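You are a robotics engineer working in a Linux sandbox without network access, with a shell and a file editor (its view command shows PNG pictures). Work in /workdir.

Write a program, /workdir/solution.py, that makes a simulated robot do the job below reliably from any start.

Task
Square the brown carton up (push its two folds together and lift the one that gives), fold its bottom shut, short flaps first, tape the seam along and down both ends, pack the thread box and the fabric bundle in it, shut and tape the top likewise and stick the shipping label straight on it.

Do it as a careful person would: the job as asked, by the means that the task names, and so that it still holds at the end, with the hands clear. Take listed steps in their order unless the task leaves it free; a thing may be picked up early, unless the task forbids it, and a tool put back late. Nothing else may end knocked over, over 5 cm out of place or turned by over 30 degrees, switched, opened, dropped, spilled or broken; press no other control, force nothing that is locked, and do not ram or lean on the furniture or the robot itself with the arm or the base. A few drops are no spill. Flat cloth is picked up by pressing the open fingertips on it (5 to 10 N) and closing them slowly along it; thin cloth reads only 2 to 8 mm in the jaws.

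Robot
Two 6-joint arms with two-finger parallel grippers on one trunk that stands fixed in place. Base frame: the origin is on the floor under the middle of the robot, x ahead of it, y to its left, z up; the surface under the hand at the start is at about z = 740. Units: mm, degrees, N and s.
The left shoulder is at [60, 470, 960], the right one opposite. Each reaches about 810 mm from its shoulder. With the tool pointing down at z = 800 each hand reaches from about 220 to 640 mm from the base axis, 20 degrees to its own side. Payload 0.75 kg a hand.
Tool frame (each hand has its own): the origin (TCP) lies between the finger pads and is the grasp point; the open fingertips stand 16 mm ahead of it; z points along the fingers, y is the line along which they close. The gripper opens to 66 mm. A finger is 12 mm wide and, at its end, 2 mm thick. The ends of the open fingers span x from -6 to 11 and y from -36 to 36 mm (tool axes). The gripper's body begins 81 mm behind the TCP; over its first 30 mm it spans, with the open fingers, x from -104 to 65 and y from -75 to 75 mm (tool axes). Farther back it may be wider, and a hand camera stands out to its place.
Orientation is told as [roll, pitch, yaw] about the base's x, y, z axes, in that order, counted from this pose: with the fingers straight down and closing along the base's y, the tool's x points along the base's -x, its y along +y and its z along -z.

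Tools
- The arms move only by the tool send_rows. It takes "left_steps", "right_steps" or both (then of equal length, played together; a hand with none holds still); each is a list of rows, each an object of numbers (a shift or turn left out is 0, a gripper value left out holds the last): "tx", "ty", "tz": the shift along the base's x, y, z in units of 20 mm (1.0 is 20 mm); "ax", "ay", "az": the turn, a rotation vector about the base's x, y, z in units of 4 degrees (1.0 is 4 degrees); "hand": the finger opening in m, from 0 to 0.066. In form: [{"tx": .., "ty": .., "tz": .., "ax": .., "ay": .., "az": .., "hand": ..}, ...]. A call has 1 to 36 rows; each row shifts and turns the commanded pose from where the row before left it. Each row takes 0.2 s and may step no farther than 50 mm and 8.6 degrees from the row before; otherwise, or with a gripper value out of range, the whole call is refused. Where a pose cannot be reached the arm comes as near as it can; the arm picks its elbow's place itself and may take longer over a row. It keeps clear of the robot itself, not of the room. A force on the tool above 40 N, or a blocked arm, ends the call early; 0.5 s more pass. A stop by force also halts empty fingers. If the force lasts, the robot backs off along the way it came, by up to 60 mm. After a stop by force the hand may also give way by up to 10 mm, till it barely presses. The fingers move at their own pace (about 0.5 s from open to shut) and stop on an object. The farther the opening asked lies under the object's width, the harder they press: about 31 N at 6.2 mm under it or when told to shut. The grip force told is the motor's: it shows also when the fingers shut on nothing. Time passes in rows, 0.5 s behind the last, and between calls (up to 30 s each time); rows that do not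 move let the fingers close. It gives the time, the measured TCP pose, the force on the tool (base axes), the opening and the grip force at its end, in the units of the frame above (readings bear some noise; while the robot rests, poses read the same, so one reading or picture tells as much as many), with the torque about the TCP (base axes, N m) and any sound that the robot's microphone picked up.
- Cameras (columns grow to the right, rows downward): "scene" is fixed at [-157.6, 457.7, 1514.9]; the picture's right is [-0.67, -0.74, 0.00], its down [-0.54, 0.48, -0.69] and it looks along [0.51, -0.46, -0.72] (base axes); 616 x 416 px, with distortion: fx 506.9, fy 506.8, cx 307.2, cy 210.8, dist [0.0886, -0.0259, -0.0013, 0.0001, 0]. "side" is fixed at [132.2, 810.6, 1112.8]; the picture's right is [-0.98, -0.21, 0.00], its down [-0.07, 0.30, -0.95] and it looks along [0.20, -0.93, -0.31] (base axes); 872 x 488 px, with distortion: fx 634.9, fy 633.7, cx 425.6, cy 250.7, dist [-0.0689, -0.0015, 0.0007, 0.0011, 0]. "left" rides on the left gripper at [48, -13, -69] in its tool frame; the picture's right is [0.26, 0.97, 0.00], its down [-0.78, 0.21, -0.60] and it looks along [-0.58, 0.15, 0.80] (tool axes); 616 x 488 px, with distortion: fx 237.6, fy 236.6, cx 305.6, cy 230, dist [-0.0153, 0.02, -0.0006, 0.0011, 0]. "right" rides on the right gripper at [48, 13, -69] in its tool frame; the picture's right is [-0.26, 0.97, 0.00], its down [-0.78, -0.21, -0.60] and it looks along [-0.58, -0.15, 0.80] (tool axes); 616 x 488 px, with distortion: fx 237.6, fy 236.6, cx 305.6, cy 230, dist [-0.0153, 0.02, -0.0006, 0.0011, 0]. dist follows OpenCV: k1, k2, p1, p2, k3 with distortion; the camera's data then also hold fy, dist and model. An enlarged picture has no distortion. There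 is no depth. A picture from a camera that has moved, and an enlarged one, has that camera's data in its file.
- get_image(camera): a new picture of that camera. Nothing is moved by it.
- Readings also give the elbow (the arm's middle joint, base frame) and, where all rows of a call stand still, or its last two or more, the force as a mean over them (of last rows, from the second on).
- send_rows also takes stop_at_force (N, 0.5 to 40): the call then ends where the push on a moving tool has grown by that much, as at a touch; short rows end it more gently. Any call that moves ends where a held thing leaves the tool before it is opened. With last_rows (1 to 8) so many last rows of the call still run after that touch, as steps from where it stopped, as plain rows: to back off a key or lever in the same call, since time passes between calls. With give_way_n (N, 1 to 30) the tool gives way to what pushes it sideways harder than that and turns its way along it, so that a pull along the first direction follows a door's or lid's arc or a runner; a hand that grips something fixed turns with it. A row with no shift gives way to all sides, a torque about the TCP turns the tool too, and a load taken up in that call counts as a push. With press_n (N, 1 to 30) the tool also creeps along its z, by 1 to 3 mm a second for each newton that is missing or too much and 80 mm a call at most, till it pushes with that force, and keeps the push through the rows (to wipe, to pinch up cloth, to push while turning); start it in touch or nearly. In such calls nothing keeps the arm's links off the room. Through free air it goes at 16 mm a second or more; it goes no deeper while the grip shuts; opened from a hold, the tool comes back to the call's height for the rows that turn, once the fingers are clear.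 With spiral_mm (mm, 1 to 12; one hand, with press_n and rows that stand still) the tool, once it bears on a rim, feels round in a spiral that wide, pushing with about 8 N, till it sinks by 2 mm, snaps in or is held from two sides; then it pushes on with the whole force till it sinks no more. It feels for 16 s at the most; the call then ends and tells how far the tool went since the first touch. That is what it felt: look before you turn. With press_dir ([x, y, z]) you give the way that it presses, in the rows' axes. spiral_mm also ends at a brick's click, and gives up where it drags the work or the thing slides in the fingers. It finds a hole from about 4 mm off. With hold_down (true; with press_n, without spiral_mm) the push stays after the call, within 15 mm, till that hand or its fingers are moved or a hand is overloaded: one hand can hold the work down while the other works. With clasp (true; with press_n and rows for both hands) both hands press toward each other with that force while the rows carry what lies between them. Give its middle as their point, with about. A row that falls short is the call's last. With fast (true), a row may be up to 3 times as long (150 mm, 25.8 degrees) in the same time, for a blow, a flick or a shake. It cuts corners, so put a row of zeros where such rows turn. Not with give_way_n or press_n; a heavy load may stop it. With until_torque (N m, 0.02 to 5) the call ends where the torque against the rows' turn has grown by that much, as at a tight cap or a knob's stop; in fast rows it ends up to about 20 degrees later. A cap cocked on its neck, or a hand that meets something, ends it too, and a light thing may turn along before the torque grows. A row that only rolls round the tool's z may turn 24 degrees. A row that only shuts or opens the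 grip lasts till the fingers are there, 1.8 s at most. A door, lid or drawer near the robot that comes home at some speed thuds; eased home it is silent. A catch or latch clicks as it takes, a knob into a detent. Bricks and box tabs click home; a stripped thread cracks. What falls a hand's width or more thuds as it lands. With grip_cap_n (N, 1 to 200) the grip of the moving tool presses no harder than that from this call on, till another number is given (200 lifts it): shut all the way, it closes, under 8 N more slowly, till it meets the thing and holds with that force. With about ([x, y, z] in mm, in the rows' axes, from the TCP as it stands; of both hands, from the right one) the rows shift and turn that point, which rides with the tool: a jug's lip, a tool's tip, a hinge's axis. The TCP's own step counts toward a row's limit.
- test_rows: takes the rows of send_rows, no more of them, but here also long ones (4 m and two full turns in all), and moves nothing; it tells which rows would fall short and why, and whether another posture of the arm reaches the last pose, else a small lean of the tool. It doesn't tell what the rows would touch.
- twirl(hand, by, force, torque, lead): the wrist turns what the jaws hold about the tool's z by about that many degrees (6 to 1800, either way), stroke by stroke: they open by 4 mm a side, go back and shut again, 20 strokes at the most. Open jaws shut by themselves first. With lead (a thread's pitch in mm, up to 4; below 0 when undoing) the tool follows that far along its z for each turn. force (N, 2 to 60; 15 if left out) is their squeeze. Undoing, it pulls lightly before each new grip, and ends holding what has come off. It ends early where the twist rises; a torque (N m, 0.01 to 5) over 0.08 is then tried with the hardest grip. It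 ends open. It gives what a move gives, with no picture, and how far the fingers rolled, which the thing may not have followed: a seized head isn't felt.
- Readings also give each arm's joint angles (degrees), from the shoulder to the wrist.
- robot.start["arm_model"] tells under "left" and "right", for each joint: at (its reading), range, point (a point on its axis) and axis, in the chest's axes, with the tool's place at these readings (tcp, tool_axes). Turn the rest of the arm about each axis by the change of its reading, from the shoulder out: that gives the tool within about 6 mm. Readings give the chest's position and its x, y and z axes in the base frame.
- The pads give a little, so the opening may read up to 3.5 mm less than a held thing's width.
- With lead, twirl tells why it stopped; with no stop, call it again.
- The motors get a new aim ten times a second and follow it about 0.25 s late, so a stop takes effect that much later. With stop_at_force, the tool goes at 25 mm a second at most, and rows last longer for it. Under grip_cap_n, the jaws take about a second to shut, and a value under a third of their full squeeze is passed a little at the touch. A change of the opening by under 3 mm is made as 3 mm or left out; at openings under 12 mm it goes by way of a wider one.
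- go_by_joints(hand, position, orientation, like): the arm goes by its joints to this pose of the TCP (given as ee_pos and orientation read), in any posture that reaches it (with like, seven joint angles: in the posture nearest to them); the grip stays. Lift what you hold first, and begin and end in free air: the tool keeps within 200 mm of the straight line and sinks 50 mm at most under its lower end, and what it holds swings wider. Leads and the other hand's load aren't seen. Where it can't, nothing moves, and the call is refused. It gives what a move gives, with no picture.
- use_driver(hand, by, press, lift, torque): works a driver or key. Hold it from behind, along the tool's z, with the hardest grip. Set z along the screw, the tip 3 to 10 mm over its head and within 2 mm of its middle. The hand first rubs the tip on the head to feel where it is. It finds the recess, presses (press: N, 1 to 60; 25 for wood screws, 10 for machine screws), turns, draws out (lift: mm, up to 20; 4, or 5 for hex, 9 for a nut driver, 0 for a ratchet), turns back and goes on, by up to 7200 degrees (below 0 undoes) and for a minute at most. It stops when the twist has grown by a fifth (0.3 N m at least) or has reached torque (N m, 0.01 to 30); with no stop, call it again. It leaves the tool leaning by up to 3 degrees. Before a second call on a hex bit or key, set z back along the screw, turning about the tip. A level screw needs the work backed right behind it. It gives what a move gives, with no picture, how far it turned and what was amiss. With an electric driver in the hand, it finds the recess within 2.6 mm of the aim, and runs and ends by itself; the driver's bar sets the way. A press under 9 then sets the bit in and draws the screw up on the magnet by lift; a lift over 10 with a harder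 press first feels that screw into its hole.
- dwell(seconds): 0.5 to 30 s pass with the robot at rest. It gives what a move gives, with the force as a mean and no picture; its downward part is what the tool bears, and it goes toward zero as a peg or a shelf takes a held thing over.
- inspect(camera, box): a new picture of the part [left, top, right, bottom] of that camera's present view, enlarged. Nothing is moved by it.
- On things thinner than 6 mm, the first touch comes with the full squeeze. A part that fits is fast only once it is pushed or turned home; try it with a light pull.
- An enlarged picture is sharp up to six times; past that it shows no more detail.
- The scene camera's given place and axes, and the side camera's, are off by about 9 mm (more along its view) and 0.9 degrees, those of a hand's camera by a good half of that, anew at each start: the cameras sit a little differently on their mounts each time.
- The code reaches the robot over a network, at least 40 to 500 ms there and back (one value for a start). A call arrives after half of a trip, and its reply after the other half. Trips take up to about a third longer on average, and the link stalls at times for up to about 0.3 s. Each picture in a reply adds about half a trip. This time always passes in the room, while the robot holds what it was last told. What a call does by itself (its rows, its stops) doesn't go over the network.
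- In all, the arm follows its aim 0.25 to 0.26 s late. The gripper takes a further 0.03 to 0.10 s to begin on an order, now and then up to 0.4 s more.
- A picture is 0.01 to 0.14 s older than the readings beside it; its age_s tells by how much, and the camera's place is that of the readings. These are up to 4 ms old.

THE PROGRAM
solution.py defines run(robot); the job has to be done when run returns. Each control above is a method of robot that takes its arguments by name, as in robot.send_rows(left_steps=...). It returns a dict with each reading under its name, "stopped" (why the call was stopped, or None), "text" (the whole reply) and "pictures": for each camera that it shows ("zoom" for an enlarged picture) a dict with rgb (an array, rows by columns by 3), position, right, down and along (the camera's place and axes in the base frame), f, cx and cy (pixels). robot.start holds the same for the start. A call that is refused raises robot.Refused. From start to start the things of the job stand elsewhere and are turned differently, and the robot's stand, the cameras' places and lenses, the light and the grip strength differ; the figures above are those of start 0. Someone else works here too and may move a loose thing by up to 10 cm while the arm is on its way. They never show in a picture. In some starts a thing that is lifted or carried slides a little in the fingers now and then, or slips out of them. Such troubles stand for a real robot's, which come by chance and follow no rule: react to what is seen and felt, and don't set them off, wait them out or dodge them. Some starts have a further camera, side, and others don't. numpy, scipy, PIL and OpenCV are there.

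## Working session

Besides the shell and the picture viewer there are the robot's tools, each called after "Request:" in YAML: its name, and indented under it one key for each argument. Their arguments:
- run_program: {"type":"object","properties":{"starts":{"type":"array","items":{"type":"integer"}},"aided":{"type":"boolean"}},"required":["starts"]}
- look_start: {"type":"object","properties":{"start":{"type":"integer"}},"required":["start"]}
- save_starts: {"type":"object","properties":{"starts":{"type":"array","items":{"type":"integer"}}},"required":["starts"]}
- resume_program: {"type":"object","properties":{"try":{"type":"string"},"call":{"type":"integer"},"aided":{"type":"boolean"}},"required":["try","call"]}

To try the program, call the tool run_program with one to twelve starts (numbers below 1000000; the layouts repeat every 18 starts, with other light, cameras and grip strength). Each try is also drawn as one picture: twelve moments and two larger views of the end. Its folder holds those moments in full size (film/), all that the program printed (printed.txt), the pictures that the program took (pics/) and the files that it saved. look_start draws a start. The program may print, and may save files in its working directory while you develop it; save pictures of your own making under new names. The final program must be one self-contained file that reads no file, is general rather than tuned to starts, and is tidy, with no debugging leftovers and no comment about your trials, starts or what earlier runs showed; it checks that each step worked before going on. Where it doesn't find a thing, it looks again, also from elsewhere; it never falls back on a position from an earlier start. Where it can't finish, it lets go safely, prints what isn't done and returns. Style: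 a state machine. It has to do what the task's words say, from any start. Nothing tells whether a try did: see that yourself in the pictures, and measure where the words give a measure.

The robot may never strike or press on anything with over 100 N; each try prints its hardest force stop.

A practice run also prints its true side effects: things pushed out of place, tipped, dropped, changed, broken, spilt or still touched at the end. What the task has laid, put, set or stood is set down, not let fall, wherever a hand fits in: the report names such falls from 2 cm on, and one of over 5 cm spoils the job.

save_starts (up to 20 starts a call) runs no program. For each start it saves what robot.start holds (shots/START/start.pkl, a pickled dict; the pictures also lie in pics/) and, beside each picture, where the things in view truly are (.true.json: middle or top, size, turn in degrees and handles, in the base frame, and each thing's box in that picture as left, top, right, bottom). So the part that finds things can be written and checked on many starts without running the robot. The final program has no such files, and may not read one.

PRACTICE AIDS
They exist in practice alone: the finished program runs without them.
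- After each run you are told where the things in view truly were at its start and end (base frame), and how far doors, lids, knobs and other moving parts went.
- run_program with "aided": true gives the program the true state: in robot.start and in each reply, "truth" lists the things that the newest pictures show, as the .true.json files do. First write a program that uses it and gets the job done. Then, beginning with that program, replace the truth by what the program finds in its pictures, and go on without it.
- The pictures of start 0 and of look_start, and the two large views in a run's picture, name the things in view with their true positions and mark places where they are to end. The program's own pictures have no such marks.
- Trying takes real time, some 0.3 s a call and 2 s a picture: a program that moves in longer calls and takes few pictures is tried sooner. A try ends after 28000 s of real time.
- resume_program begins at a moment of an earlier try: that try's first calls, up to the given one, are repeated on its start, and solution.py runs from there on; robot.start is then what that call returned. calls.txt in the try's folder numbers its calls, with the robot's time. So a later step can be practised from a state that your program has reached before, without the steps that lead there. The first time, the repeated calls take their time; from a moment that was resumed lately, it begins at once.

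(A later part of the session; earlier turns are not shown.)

```bash
cd /workdir && ls && wc -l src/*.py && cat src/d_view.py
```

```text
dev
good_097.py
good_100.py
good_102.py
pics
runs
shots
solution.py
src
src_082
src_090
src_096
src_100
src_before_vision
start0
tl.py
   130 src/a_geometry.py
   322 src/b_arms.py
   133 src/c_things.py
   263 src/d_view.py
   200 src/e_eyes.py
   147 src/f_open.py
   206 src/g_shut.py
   299 src/h_tape.py
   171 src/i_pack.py
   146 src/j_label.py
   115 src/z_run.py
  2132 total
# ---------------------------------------------------------------- fitting faces to pictures

BLUR = 0.7  # pixels by which a thing's colour ends short of its outline


def ramp(values, low, high):
    return np.clip((values - low) / (high - low), 0, 1)


def sample(image, points):
    """The image's values at an array of rows by columns of points."""
    points = points.astype(np.float32)
    return cv2.remap(image, points[..., 0], points[..., 1], cv2.INTER_LINEAR, borderMode=cv2.BORDER_REPLICATE)


def mount_of(hand):
    """Where a hand's camera is meant to sit, in the tool's frame."""
    side = SIDE[hand]
    return Pose((47.8, -13.4 * side, -68.5), axes((-0.577, 0.155 * side, 0.802), x=vec(0.259 * side, 0.966, 0)))


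class Calibration:
    """What the pictures have told of each arm's errors, in degrees: six of its joints and three of its camera."""

    def __init__(self):
        blocks = []
        for hand in HANDS:
            q = inverse(hand, Pose((380, 150 * SIDE[hand], 850), DOWN))
            shifts = np.array([forward(hand, q + e[:6]).p - forward(hand, q).p for e in np.eye(9)]) / 5
            blocks.append(np.linalg.inv(np.diag(vec(1.3, 0.9, 0.8, 2.8, 1.5, 2.6, 0.4, 0.4, 0.4) ** -2) + shifts @ shifts.T))
        self.errors, self.prior = np.zeros(18), block_diag(*blocks)
        self.root = np.linalg.cholesky(self.prior)  # of the errors' covariance
        self.seats = {hand: [] for hand in HANDS}   # the camera's places as the fingertips have shown them

    def of(self, hand, change=0.0):
        return (self.errors + change).reshape(2, 9)[HANDS.index(hand)]

    def mount(self, hand, change=0.0):
        seat = np.median(self.seats[hand], axis=0) if self.seats[hand] else mount_of(hand).p
        return Pose(seat, mount_of(hand).R).turned(self.of(hand, change)[6:], vec(0, 0, TIP))

    def camera(self, hand, read, q):
        """The camera's pose for these readings, and how it sways with what is not known yet."""
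        here, *others = [read @ skew(hand, q, self.of(hand, change)[:6]) @ self.mount(hand, change)
                         for change in np.vstack([np.zeros(18), 0.01 * self.root.T])]
        return here, 100 * np.array([np.r_[off.p, turn_of(off.R)] for off in (here.inv() @ other for other in others)]).T

    def learn(self, change, covariance):
        self.errors = self.errors + self.root @ change
        self.root = np.linalg.cholesky(self.root @ covariance @ self.root.T + 0.003 * self.prior)


class View:
    """A hand camera's picture without its distortion, told apart by colours."""

    def __init__(self, picture, hand, opening, joints, calibration):
        self.f, self.centre = picture["f"], vec(picture["cx"], picture["cy"])
        lens = np.array([[self.f, 0, self.centre[0]], [0, self.f, self.centre[1]], [0, 0, 1]])
        given = lens * [[1, 1, 1], [1, picture.get("fy", self.f) / self.f, 1], [1, 1, 1]]
        rgb = cv2.undistort(np.array(picture["rgb"]), given, np.array(picture.get("dist", np.zeros(5)), float), None, lens)
        self.size = vec(rgb.shape[1], rgb.shape[0])
        read = Pose(picture["position"], axes(picture["along"], x=vec(*picture["right"]))) @ mount_of(hand).inv()
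        self.camera, self.sway = calibration.camera(hand, read, joints)
        self.mount, self.play = calibration.mount(hand), np.repeat((2.0, 0.45), 3)
        red, green, blue = np.moveaxis(np.log(cv2.GaussianBlur(rgb.astype(np.float32), (0, 0), 0.7) + 8), 2, 0)
        light, warmth, redness = (red + green + blue) / 3, red - blue, red - green
        grey = (np.abs(warmth) < 0.3) & (np.abs(redness) < 0.2) & (light > 4.4)
        if grey.mean() > 0.03:
            warmth, redness = warmth - np.median(warmth[grey]), redness - np.median(redness[grey])
        self.shades = np.dstack([light, warmth, redness])
        self.colours = {"brown": ramp(warmth, 0.28, 0.55) * ramp(redness, 0.85, 0.65), "red": ramp(redness, 0.55, 0.85),
                        "rose": ramp(2 * redness - warmth, 0.2, 0.45) * ramp(redness, 0.35, 0.55),
                        "teal": ramp(redness, -0.2, -0.45), "white": ramp(light, 4.4, 5.3) * ramp(np.abs(warmth), 0.6, 0.4),
                        "black": ramp(light, 4.55, 4.15) * ramp(np.abs(warmth), 0.6, 0.35)}
        fingers = cv2.dilate(self.paint(self.mount.inv()(finger_faces(opening, 62))), np.ones((9, 9), np.uint8)) > 0
        robot = (fingers | (self.colours["black"] > 0.6)).astype(np.float32)
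        self.hidden = {**dict.fromkeys(self.colours, robot), "white": fingers.astype(np.float32), "black": 0 * robot}
        self.rgb = rgb

    def seen_from(self, camera, play=(0.5, 0.3)):
        """The same picture with the camera's pose known but for this play, in mm and degrees."""
        view = copy(self)
        view.camera, view.sway, view.play = camera, 0 * self.sway, np.repeat(play, 3)
        return view

    def project(self, points):
        """Where points of the camera's frame lie in the picture."""
        return self.centre + self.f * points[..., :2] / np.maximum(points[..., 2:], 4)

    def paint(self, faces):
        mask = np.zeros(self.size[::-1].astype(int), np.uint8)
        for face in self.project(faces):
            cv2.fillConvexPoly(mask, np.round(face * 16).astype(np.int32), 1, shift=4)
        return mask

    def depth(self, faces, points):
        """How far off the nearest of the faces is behind each of these points of the picture."""
        rays = np.column_stack([(points - self.centre) / self.f, np.ones(len(points))])
        normals = np.cross(faces[:, 1] - faces[:, 0], faces[:, 2] - faces[:, 1])
        offsets = np.sum(normals * faces[:, 0], axis=1)
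        sides = np.cross(faces, np.roll(faces, -1, axis=1)) * np.sign(offsets)[:, None, None]
        slopes = normals @ rays.T
        inside = (sides @ rays.T >= 0).all(axis=1) & (slopes != 0)
        return np.where(inside, offsets[:, None] / np.where(inside, slopes, 1), np.inf).min(axis=0)

    def edges(self, faces):
        """Points on the visible edges: their shares of the corners, places, normals, and whether they are outline."""
        corners = faces.reshape(-1, 3)
        index = np.arange(len(corners)).reshape(faces.shape[:2])
        a, b = index.ravel(), np.roll(index, -1, axis=1).ravel()
        length = np.linalg.norm(self.project(corners[a]) - self.project(corners[b]), axis=1)
        counts = np.ceil(np.minimum(length / 7, 60)).astype(int)
        a, b = np.repeat(a, counts), np.repeat(b, counts)
        share = np.concatenate([(np.arange(n) + 0.5) / max(n, 1) for n in counts])[:, None]
        spots = corners[a] + share * (corners[b] - corners[a])
        points = self.project(spots)
        normals = (self.project(spots + 1e-3 * (corners[b] - corners[a])) - points) @ [[0, -1], [1, 0]]
        normals /= np.linalg.norm(normals, axis=1, keepdims=True) + 1e-12
        probes = np.vstack([points, points + 2.5 * normals, points - 2.5 * normals])
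        here, before, behind = self.depth(faces, probes).reshape(3, -1)
        before, behind = np.isfinite(before), np.isfinite(behind)
        in_picture = (np.abs(points - self.size / 2) < self.size / 2 - 9).all(axis=1)
        keep = in_picture & (spots[:, 2] > 25) & (here > spots[:, 2] - 3) & (before | behind)
        normals[before] *= -1
        return (a[keep], b[keep], share[keep]), points[keep], normals[keep], (before != behind)[keep]

    def outline(self, faces):
        """Points on the faces' outline, in the camera's frame, and their normals in the picture."""
        (a, b, share), _, normals, outline = self.edges(faces)
        corners = faces.reshape(-1, 3)
        return (corners[a] + share * (corners[b] - corners[a]))[outline], normals[outline]

    def steps(self, colour, points, normals, outline, reach):
        """How much like an edge the picture is at each pixel along the normals; nan where that can't be seen."""
        spots = points[:, None] + (np.arange(-reach - 2, reach + 3) - BLUR * outline[:, None])[..., None] * normals[:, None]
        like, shades, hidden = (sample(image, spots) for image in (self.colours[colour], self.shades, self.hidden[colour]))

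        def drop(v):
            return (v[:, :-4] + 1.5 * v[:, 1:-3] - 1.5 * v[:, 3:-1] - v[:, 4:]) / 2.5

        contrast = np.minimum(np.linalg.norm(drop(shades), axis=2), 0.7)
        steps = np.where(outline[:, None], np.minimum(drop(like) + 0.5 * contrast, 3 * drop(like)),
                         1.5 * (colour != "black") * contrast * np.maximum(like[:, :-4], like[:, 4:]))
        return np.where(hidden[:, :-4] + hidden[:, 2:-2] + hidden[:, 4:] > 0.3, np.nan, steps)

    def match(self, faces, colour):
        """How well faces in the camera's frame match the picture: the evidence, and outline points found and sought."""
        _, points, normals, outline = self.edges(faces)
        if not len(points):
            return 0.0, 0, 0
        steps = self.steps(colour, points, normals, outline, 1).max(axis=1)
        seen = np.isfinite(steps)
        area = ((2 * self.colours[colour] - 1) * (1 - self.hidden[colour]))[self.paint(faces) > 0].sum()
        evidence = area / 80 + np.sum(np.minimum(steps[seen], 0.7) - 0.14)
        return evidence, np.sum(steps[seen & outline] > 0.25), np.sum(seen & outline)


class Fit:
    """A shape with its edges moved onto those in the views, and the cameras as they fit best.

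    An edge is looked for within each of the reaches in turn. The more trust, the less the given values change.
    """

    def __init__(self, shape, values, views, reaches=(22, 16, 12, 8, 5, 4, 3), after=None, trust=1.0):
        self.shape, self.views, self.spreads = shape, views, shape.spreads / trust
        count, plays = len(values), block_diag(*(np.diag(view.play) for view in views))
        sways = [np.hstack([view.sway, play]) for view, play in zip(views, np.split(plays, len(views)))]
        self.change = np.r_[np.zeros(count), after.change[count:] if after else np.zeros(sways[0].shape[1])]
        self.covariance = np.eye(len(self.change))
        for reach in (*reaches, None):
            self.values = values + self.change[:count] * self.spreads
            offs = [sway @ self.change[count:] for sway in sways]
            self.cameras = [view.camera @ Pose(off[:3], turn(off[3:])) for view, off in zip(views, offs)]
            if reach:
                self.improve(sways, reach)
        evidence, self.found, self.sought = self.judge(self.values)
        self.merit = evidence * self.found

    def improve(self, sways, reach):
        count = len(self.values)
        trials = np.array([self.shape.faces(self.values + step * self.spreads)
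                           for step in 1e-3 * np.eye(count + 1, count, -1)])
        slopes, misses, weights = [np.zeros((0, len(self.change)))], [[]], [[]]
        for view, camera, sway in zip(self.views, self.cameras, sways):
            local = camera.inv()(trials)
            local = np.vstack([local, [Pose(e[:3], turn(e[3:])).inv()(local[0]) for e in 1e-3 * np.eye(6)]])
            (a, b, share), points, normals, outline = view.edges(local[0])
            if not len(points):
                continue
            steps = np.nan_to_num(view.steps(self.shape.colour, points, normals, outline, reach + 1))
            inner = steps[:, 1:-1]
            peaks = np.where((inner >= steps[:, :-2]) & (inner >= steps[:, 2:]), inner, 0)
            best = np.argmax(np.minimum(peaks, 0.6) * (1 - 0.6 * np.abs(np.arange(-reach, reach + 1)) / reach), axis=1)
            rows = np.arange(len(best))
            before, peak, behind = (steps[rows, best + i] for i in range(3))
            corners = local.reshape(len(local), -1, 3)
            spots = view.project(corners[1:, a] + share * (corners[1:, b] - corners[1:, a]))
            moved = 1e3 * np.sum((spots - points) * normals, axis=2).T
            slopes.append(np.hstack([moved[:, :count], moved[:, count:] @ sway]))
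            between_pixels = 0.5 * (before - behind) / np.minimum(before - 2 * peak + behind, -1e-3)
            misses.append(best - reach + np.clip(between_pixels, -0.5, 0.5))
            weights.append(ramp(peaks[rows, best], 0.1, 0.4) * np.where(outline, 0.12, 0.05 if reach < 10 else 0.01))
        slopes, misses, weights, step = np.vstack(slopes), np.concatenate(misses), np.concatenate(weights), 0 * self.change
        for scale in (reach, reach / 2, reach / 3, reach / 4):
            weighted = slopes.T * weights / (1 + ((misses - slopes @ step) / scale) ** 2)
            self.covariance = np.linalg.inv(weighted @ slopes + np.eye(len(step)))
            step = self.covariance @ (weighted @ misses - self.change)
        self.change = self.change + step

    def judge(self, values):
        """The evidence for these values in all views, and which share is found of how many points of the outline."""
        faces = self.shape.faces(values)
        evidence, found, sought = np.sum([view.match(camera.inv()(faces), self.shape.colour)
                                          for view, camera in zip(self.views, self.cameras)], axis=0)
        return evidence, found / (sought + 5), sought

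    def in_sight(self):
        """Which share of the corners is in the picture and clear of the fingers, in the best view."""
        corners = self.shape.faces(self.values)[:, :4].reshape(1, -1, 3)
        hidden = [sample(np.pad(view.hidden["white"], 1, constant_values=1), 1 + view.project(camera.inv()(corners)))
                  for view, camera in zip(self.views, self.cameras)]
        return 1 - min(map(np.mean, hidden))

    def refined(self):
        """Tries each of the shape's hinges at all its angles, and fits again."""
        values = self.values
        for index, angles in self.shape.ranges.items():
            trials = [values] + [np.r_[values[:index], angle, values[index + 1:]] for angle in angles]
            values = max(trials, key=lambda trial: self.judge(trial)[0])
        return max(self, Fit(self.shape, values, self.views, (12, 8, 5, 4, 3), self), key=lambda fit: fit.merit)


def candidates(faces, views, colour, low, high, yaws, count):
    """The likeliest x, y and yaw, within a part of the table, of faces that are given at x, y and yaw 0."""
    middles = faces.mean(axis=1, keepdims=True)
    inner = (middles + 0.75 * (faces[:, ::faces.shape[1] // 4] - middles)).reshape(-1, 3)
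    places = np.array([(x, y, 0) for x in np.arange(low[0], high[0], 10) for y in np.arange(low[1], high[1], 10)])
    scores = np.zeros((len(yaws), len(places)))
    for view in views:
        hidden = view.hidden[colour]
        like = np.pad(view.colours[colour] * (1 - hidden) + 0.35 * hidden, 1, constant_values=0.35)
        shifts = (places - places.mean(axis=0)) @ view.camera.R
        for score, yaw in zip(scores, yaws):
            seen_from = view.camera.inv() @ Pose(places.mean(axis=0), rz(yaw))
            spots, normals = view.outline(seen_from(faces))
            some = slice(None, None, 1 + len(spots) // 40)
            spots, outward = spots[some], np.pad(normals[some], ((0, 0), (0, 1)))
            for sign, points in ((0.4, seen_from(inner)), (0.6, spots - 7 * outward), (-1, spots + 9 * outward)):
                if len(points):
                    score += sign * sample(like, 1 + view.project(shifts[:, None] + points)).mean(axis=1)
    found = []
    for _ in range(count):
        k, i = np.unravel_index(scores.argmax(), scores.shape)
        found.append(vec(*places[i, :2], yaws[k]))
        scores[np.ix_(np.abs(wrap(yaws - yaws[k])) < 25, np.linalg.norm(places - places[i], axis=1) < 40)] = -9
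    return found


def vantage(target, azimuth, elevation, distance):
    """The tool pose from which a hand's camera sees the target just over the fingertips."""
    back = rz(azimuth) @ (cos(elevation), 0, sin(elevation))
    R = axes(-back, x=rz(azimuth) @ (sin(elevation), 0, -cos(elevation))) @ ry(17)
    return Pose(target + distance * back - R @ (48, 0, -69), R)
```

```bash
cd /workdir && cat src/e_eyes.py src/c_things.py
```

```text
# ---------------------------------------------------------------- looking

MIDDLE = vec(410, -15, 830)  # of the space in front of the robot
CARTON_VANTAGES = ((138, 55, 430), (160, 62, 430), (110, 50, 410), (150, 42, 420))  # azimuth, elevation, distance
SIDE_VANTAGES = (((410, 330), 175, 470), ((580, 340), 170, 430), ((330, 300), 150, 400),
                 ((500, 200), 140, 420), ((520, 450), 195, 420))


def search(shapes, views, middle, reach):
    """The best fit of any of the shapes within reach of a place on the table."""
    fits = []
    for shape in shapes:
        for usual in shape.usual:
            faces, count = shape.faces(np.r_[0, 0, 0, usual]), max(8 // len(shape.usual), 2)
            places = candidates(faces, views, shape.colour, middle[:2] - reach, middle[:2] + reach, shape.yaws, count)
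            fits += [Fit(shape, np.r_[place, usual], views) for place in places]
    return max((fit.refined() for fit in sorted(fits, key=lambda fit: -fit.merit)[:3]), key=lambda fit: fit.merit)


def single_out(shape, view, middle, reach):
    """A good fit of the shape, or None. A patch of its colour that fits badly is something else, and is passed over."""
    for _ in range(4):
        fit, like = search([shape], [view], middle, reach), view.colours[shape.colour]
        if fit.found > 0.62:
            return fit
        patches = cv2.connectedComponents((like > 0.2).astype(np.uint8))[1]
        covered = patches[view.paint(fit.cameras[0].inv()(shape.faces(fit.values))) * patches > 0]
        if not len(covered):
            break
        like[patches == np.bincount(covered).argmax()] = 0
    return None


def shows_tape(fit, index, spots):
    """Which spots of a standing carton are redder, for their brightness, than the board beside them in a fit's view."""
    across = vec(-10, 0, 10, -56, -46, 46, 56)[:, None, None] * EY
    view, seen_from = fit.views[index], fit.cameras[index].inv() @ fit.shape.pose(fit.values)
    tint = sample(view.shades, view.project(seen_from(spots + across))) @ (1 / 3, 0, 1)
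    return np.median(tint[:3], axis=0) - np.median(tint[3:], axis=0) > 0.06


class Eyes:
    """Finds things with the hands' cameras, and learns the arms' errors from each find."""

    def __init__(self, robot, arms):
        self.robot, self.arms, self.calibration = robot, arms, Calibration()
        self.seen = {}  # the newest fit of each thing

    def view(self, hand):
        picture = self.robot.get_image(camera=hand)["pictures"][hand]
        opening, seats = self.arms.opening[hand], self.calibration.seats[hand]
        if opening > WIDE - 2 and len(seats) < 5:
            view = View(picture, hand, opening, self.arms.joints[hand], self.calibration)
            fingers = Held(lambda _: finger_faces(opening), "black", np.zeros(0))
            fits = [Fit(fingers, np.zeros(0), [view.seen_from(mount_of(hand).shifted(shift), (6, 0.01))])
                    for shift in np.vstack([np.zeros(3), 7 * np.eye(3), -7 * np.eye(3)])]
            best = max(fits, key=lambda fit: fit.merit)
            if best.found > 0.6:
                seats.append(best.cameras[0].p)
        return View(picture, hand, opening, self.arms.joints[hand], self.calibration)

    def views_from(self, hands, target, azimuth, elevation, distance):
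        self.arms.travel({h: vantage(target, SIDE[h] * azimuth, elevation, distance) for h in hands},
                         dict.fromkeys(hands, WIDE))
        return [self.view(h) for h in hands]

    def pose(self, name):
        return self.seen[name].shape.pose(self.seen[name].values)

    def accept(self, name, fit):
        """Keeps a fit and what it has shown of the arms."""
        errors = slice(len(fit.values), len(fit.values) + 18)
        self.calibration.learn(fit.change[errors], fit.covariance[errors, errors])
        for hand in HANDS:
            self.arms.correct(hand, self.calibration.of(hand)[:6])
        self.seen[name] = fit
        if name == "carton":
            place = flat_pose(*fit.values[:3])
            corners = place.inv()(fit.shape.faces(fit.values)).reshape(-1, 3)
            middle = (corners.min(axis=0) + corners.max(axis=0)) * (0.5, 0.5, 0)
            self.arms.obstacle = place @ Pose(middle), corners.max(axis=0) - middle + 2
        return self.pose(name)

    def carton(self, stances, possible, hands):
        """Finds the carton in one of the stances, or else in any possible one, and tells in which."""
        place = self.pose("carton").p if "carton" in self.seen else MIDDLE
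        self.arms.obstacle = flat_pose(*place[:2], 0), vec(190, 215, max(TALLEST[stance] for stance in stances))
        for attempt, angles in enumerate(CARTON_VANTAGES):
            views = self.views_from(hands, MIDDLE, *angles)
            known = "carton" in self.seen and not attempt
            fit = search([STANCES[s] for s in (stances if attempt < 2 else possible)], views, place, 140 if known else 230)
            if fit.found > 0.72 - 0.04 * attempt and fit.in_sight() > 0.5:
                self.accept("carton", fit)
                return next(stance for stance, shape in STANCES.items() if shape is fit.shape)
        raise Trouble("the carton is not to be seen")

    def thing(self, name, hand, closely=True):
        """Finds a thing on a hand's side of the table."""
        shape = THINGS[name]
        places = [(vec(x, SIDE[hand] * y, shape.height), azimuth, distance) for (x, y), azimuth, distance in SIDE_VANTAGES]
        if name in self.seen:
            places.insert(0, (self.pose(name).p, None, 330))
        for _ in range(12):
            if not places:
                break
            target, azimuth, distance = places.pop(0)
            near = azimuth is None
            if near:
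                azimuth = 180 + SIDE[hand] * heading(target - shoulder(hand))
                target = target - rz(SIDE[hand] * (azimuth - 180)) @ (30, 0, 0)
            if ease(hand, vantage(target, SIDE[hand] * azimuth, 60, distance)) <= 0:
                continue
            fit = single_out(shape, self.views_from([hand], target, azimuth, 60, distance)[0], target, 170 if near else 320)
            if fit:
                place = shape.pose(fit.values).p
                central = np.linalg.norm(place - target) < 60
                if fit.in_sight() > 0.7:
                    self.accept(name, fit)
                    if near or central or not closely:
                        return self.pose(name)
                    closely = False
                if not (near and central):
                    places.insert(0, (place, None, 330))
        raise Trouble("the %s is not to be seen" % name)

    def label_fallen(self):
        """Looks at the label from two sides. Tells whether it has come off its feeder and leans on that."""
        target = self.pose("label").p * (1, 1, 0) + (-30, 0, TABLE + 50)
        views = [self.views_from(["left"], target, azimuth, 50, 300)[0] for azimuth in (145, 205)]
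        fit = search([THINGS["label"], FALLEN_LABEL], views, target, 150)
        if fit.shape is FALLEN_LABEL and fit.found > 0.55:
            self.accept("label", fit)
            return True
        return False

    def again(self, name, hands):
        """Looks at a thing from where the hands are. Gives its pose, or None if it is not seen near where it was."""
        last, views = self.seen[name], [self.view(h) for h in hands]
        fit = max((Fit(last.shape, last.values, views, reaches, trust=2.5)
                   for reaches in ((12, 8, 5, 4, 3), (34, 24, 16, 10, 6, 4, 3))),
                  key=lambda fit: fit.merit)
        return self.accept(name, fit) if fit.found > 0.55 else None

    def shows_inside(self, name):
        """Whether a thing's colour is seen through the mouth of the carton as it was last found."""
        fit, pixels = self.seen["carton"], 0
        mouth = self.pose("carton")(box_faces((*-HALF, 0), (*HALF, 0))[4:])
        for view, camera in zip(fit.views, fit.cameras):
            pixels += np.sum(view.paint(camera.inv()(mouth)) * (view.colours[THINGS[name].colour] > 0.6))
        return pixels > 200

    def seam_taped(self):
        """Which share of the seam shows tape on the carton as it was last found."""
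        fit, seam = self.seen["carton"], [(x, 0, CARD) for x in range(-95, 96, 10)]
        return np.any([shows_tape(fit, index, seam) for index in range(len(fit.views))], axis=0).mean()

    def ends_taped(self):
        """Whether tape runs down both ends. The left camera has seen the near one; the right goes to see the far."""
        near, box = self.seen["carton"], self.pose("carton")
        target = box((HALF[0] - 20, 0, -30))
        azimuth = next((a for a in (50, 60, 70) if ease("right", vantage(target, box.yaw - a, 40, 260)) > 15), 80)
        far = Fit(near.shape, near.values, self.views_from(["right"], target, azimuth - box.yaw, 40, 260))
        return all(shows_tape(fit, 0, [(end * (HALF[0] + CARD), 0, -depth) for depth in (16, 22, 28)]).mean() > 0.5
                   for fit, end in ((near, -1), (far, 1)))

    def stuck_label(self):
        """The label's pose on the carton as it was last found, or None if it is not seen on it."""
        fit, box = self.seen["carton"], self.pose("carton")
        views = [view.seen_from(camera) for view, camera in zip(fit.views, fit.cameras)]
        label = max((Fit(STUCK_LABEL, np.r_[box((x, y, 0))[:2], box.yaw], views) for x in (-25, 0, 25) for y in (0, 30)),
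                    key=lambda fit: fit.merit)
        pose = STUCK_LABEL.pose(label.values)
        return pose if label.found > 0.6 and (np.abs(box.inv()(pose.p))[:2] < HALF).all() else None

    def gun_hold(self):
        """The right tool's pose in the frame of the tape gun that it holds."""
        view = self.view("right")
        view = view.seen_from(view.mount)
        held = Held(lambda v: gun_hold(v[0], (v[1], -18, v[2])).inv()(gun_faces()), "red", vec(2.5, 10, 2.5))
        best = max((Fit(held, vec(GUN_PITCH, along, 0), [view]) for along in (-66, -54)), key=lambda fit: fit.merit)
        if best.found < 0.5:
            raise Trouble("the tape gun does not sit in the hand as it should")
        return gun_hold(best.values[0], (best.values[1], -18, best.values[2]))

    def gun_error(self, box, gun):
        """By how much, in the shut carton's axes, the left camera sees the gun's roller off its supposed place."""
        view, faces = self.view("left"), box(carton_faces(90, [90] * 4))
        shut = Held(lambda _: faces, "brown", np.zeros(0))
        carton = max((Fit(shut, np.zeros(0), [view.seen_from(view.camera, (12, 3))], reaches)
                      for reaches in ((22, 16, 12, 8, 5, 4, 3), (45, 34, 24, 16, 10, 6, 4, 3))), key=lambda fit: fit.merit)
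        if carton.found < 0.45:
            return None
        view, warmth = view.seen_from(carton.cameras[0], (0.1, 0.05)), view.shades[..., 1]
        board = np.median(warmth[view.paint(view.camera.inv()(faces)) * view.colours["brown"] > 0.6])
        view.colours, view.hidden = {"orange": ramp(warmth - board, 0.15, 0.4)}, {"orange": view.hidden["white"]}
        web = Held(lambda v: gun.turned(box.R @ v[3:], gun(ROLLER)).shifted(box.R @ v[:3])(web_faces()),
                   "orange", vec(12, 15, 6, 3, 1, 3))
        roller = max((Fit(web, vec(x, y, 0, 0, 0, 0), [view], (24, 16, 10, 6, 4, 3)) for x in (-8, 8) for y in (-15, 0, 15)),
                     key=lambda fit: fit.merit)
        return roller.values[:3] if roller.found > 0.55 else None
# ---------------------------------------------------------------- the things of the job

CARD = 3.5                      # thickness of the carton's board
HALF = vec(105, 75)             # half the inner length and width
HEIGHT = 101.0                  # of the walls
FLAP = 76.0
# A standing carton's frame has its origin level with the upper hinges, x along the seam and away from the robot.
# Each upper flap: its turn about z, the hinge's distance and height, half its length.
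FLAPS = {"left": (0, 75, 0, 102), "right": (180, 75, 0, 102), "far": (-90, 105, -4, 72), "near": (90, 105, -4, 72)}


def flap(name, angle):
    """A flap's frame: x along its hinge, y out through it, z to its edge. It is upright at 0 and shut at 90."""
    spin, out, height, _ = FLAPS[name]
    return Pose(R=rz(spin)) @ Pose((0, out, height), rx(angle))


# The tape gun's frame has its origin in its middle, x along the handle to the nose and z up as it lies.
ROLLER = vec(141.5, -50.5, 0)
ROLLER_RADIUS = 12.0
HUB = vec(36, 9.5, 26)  # the top of the roll's red middle
GUN_PITCH = 54.5  # by which it tips in the hand as it is lifted
GUN_WEIGHT, GUN_BALANCE = 4.0, vec(20, 0, 0)
NOSE_DOWN = np.array([[0, 1.0, 0], [0, 0, -1], [-1, 0, 0]])  # its axes, upright over the seam, in the carton's frame

LABEL = vec(114, 76)  # its frame has its origin in its middle and x from the end that stands out of the feeder


# What a camera is to find is given as flat, convex faces: an array of faces by corners by coordinates.

def box_faces(low, high):
    return block(low, high)[[[0, 1, 3, 2], [4, 6, 7, 5], [0, 4, 5, 1], [2, 3, 7, 6], [1, 5, 7, 3]]]


def carton_faces(wall, upper, lower=0.0):
    """The standing carton with its short walls at this angle to the long ones, and its flaps at these angles."""
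    slant, faces = vec(cos(wall), sin(wall), 0), []
    for (spin, _, height, half), angle in zip(FLAPS.values(), upper):
        long, side = height == 0, cos(spin) - sin(spin)
        along, out = (EX, side * EY) if long else (slant, side * vec(sin(wall), -cos(wall), 0))
        middle = side * (HALF[1] * slant if long else HALF[0] * EX) - HEIGHT / 2 * EZ
        spans = [(middle + CARD / 2 * out + HEIGHT / 2 * EZ, -HEIGHT * EZ, half + 4.5)]
        for up, bend in ((EZ, angle), (-EZ, lower)):
            root = middle + (HEIGHT / 2 + height) * up + CARD / 2 * (cos(bend) * out + sin(bend) * up)
            spans.append((root, FLAP * (cos(bend) * up - sin(bend) * out), half))
        faces += [[root - width * along, root + width * along, root + span + width * along, root + span - width * along]
                  for root, span, width in spans]
    return np.array(faces)


def lying_faces(wall):
    """The open carton on a long wall: its frame has its origin under that wall's middle and x along the bore."""
    wall = max(wall, 0)
    middle = Pose((-HEIGHT / 2, -HALF[1] * cos(wall), CARD + HALF[1] * sin(wall)), axes(-EX, x=-EY))
    return middle(carton_faces(wall, np.zeros(4)))


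def tipped_faces(*flaps):
    """The carton on a short wall: its frame has its origin in its middle and x toward the taped bottom."""
    return Pose(-HEIGHT / 2 * EX, axes(-EX, x=EZ))(carton_faces(90, flaps, 90))


def gun_faces():
    """The gun's red parts: its handle and the hub of its roll."""
    handle = box_faces((-153, -27, -16), (-23, -7, 14))
    return np.vstack([handle[:, [0, 1, 2, 3] + [3] * 16], [HUB + [36 * rz(angle) @ EX for angle in range(0, 360, 18)]]])


def web_faces():
    """The tape where it comes to the gun's roller and runs round it."""
    path = [ROLLER[:2] + (ROLLER_RADIUS + 1) * vec(cos(a), sin(a)) for a in np.linspace(-145, 40, 8)]
    path.insert(0, path[0] + (-23, 33))
    return np.array([[(*a, -24), (*a, 24), (*b, 24), (*b, -24)] for a, b in zip(path, path[1:])])


def label_faces():
    return box_faces((*-LABEL / 2, 0), (*LABEL / 2, 0))[4:]


def label_slope(tilt):
    """The frame of a label that stands on one end and leans by this angle, seen from the table under its middle."""
    return Pose(LABEL[0] / 2 * sin(tilt) * EZ, ry(-tilt))


def finger_faces(opening, back=36.0):
    """Both fingers, from their tips so far back, in the tool's frame."""
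    tip = [(x, y, TIP) for x in (-3.3, 7.4) for y in (0, 2)]
    base = [(x, y, TIP - back) for x in (-3.3 - 0.16 * back, 7.4 + 0.25 * back) for y in (0, 2 + 0.35 * back)]
    finger = (np.array(base + tip) + (0, opening / 2, 0))[[[0, 1, 5, 4], [2, 3, 7, 6], [0, 2, 6, 4], [1, 3, 7, 5]]]
    return np.vstack([finger, finger * (1, -1, 1)])


HALF_TURN, FULL_TURN, AHEAD = np.arange(-130, 50, 10.0), np.arange(-130, 230, 10.0), np.arange(-60, 61, 10.0)


class Shape:
    """A thing that stands on the table, told by values: its x, y and yaw, then the angles of its hinges.

    own(*angles) gives its faces in its own frame, which is at this height. It is looked for at these yaws. The angles
    are mostly near one of the usual sets, by about their spreads; those with a range may be anywhere in it.
    """

    def __init__(self, own, height, colour, yaws=HALF_TURN, usual=((),), spreads=(), ranges=()):
        self.own, self.height, self.colour, self.yaws, self.usual = own, height, colour, yaws, usual
        self.spreads, self.ranges = vec(20, 20, 10, *spreads), dict(ranges)

    def pose(self, values):
        return flat_pose(*values[:3], self.height)

    def faces(self, values):
        return self.pose(values)(self.own(*values[3:]))


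def standing(height, lower):
    usual = [(90, 0, 0, 0, 0), (90, -22, -32, -5, -5), (90, -22, -32, 76, 76), (90, 53, 53, 80, 80), (90, 90, 90, 90, 90)]
    return Shape(lambda wall, *flaps: carton_faces(wall, flaps, lower), height, "brown", HALF_TURN, usual,
                 (3, 10, 10, 10, 10), dict.fromkeys(range(4, 8), range(-42, 91, 6)))


STANCES = {
    "lying": Shape(lying_faces, TABLE, "brown", HALF_TURN, [(0,), (22,), (55,), (88,)], [12], {3: range(0, 101, 10)}),
    "bottom": standing(TABLE + FLAP - 1 + HEIGHT, 0),
    "tipped": Shape(tipped_faces, TABLE + CARD + HALF[0], "brown", AHEAD, [(0, 0, 0, 0)], [4] * 4),
    "top": standing(TABLE + CARD + HEIGHT, 90)}
TALLEST = {"lying": 160, "bottom": 256, "tipped": 220, "top": 184}
THINGS = {
    "thread box": Shape(lambda: box_faces((-62.5, -26, 0), (62.5, 26, 44)), TABLE, "teal"),
    "fabric bundle": Shape(lambda: np.vstack([box_faces((x, -27, 31), (x + 46, 27, 38)) for x in (-65, 19)]), TABLE, "rose"),
    "tape gun": Shape(gun_faces, TABLE + 29, "red", FULL_TURN),
    "label": Shape(label_faces, TABLE + 75, "white")}
FALLEN_LABEL = Shape(lambda tilt: label_slope(tilt)(label_faces()), TABLE, "white", FULL_TURN, [(25,), (43,)], [8])
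STUCK_LABEL = Shape(label_faces, TABLE + 2 * CARD + HEIGHT, "white")
Held = namedtuple("Held", "faces colour spreads")  # a thing that rides with a hand: its faces in the tool's frame
```

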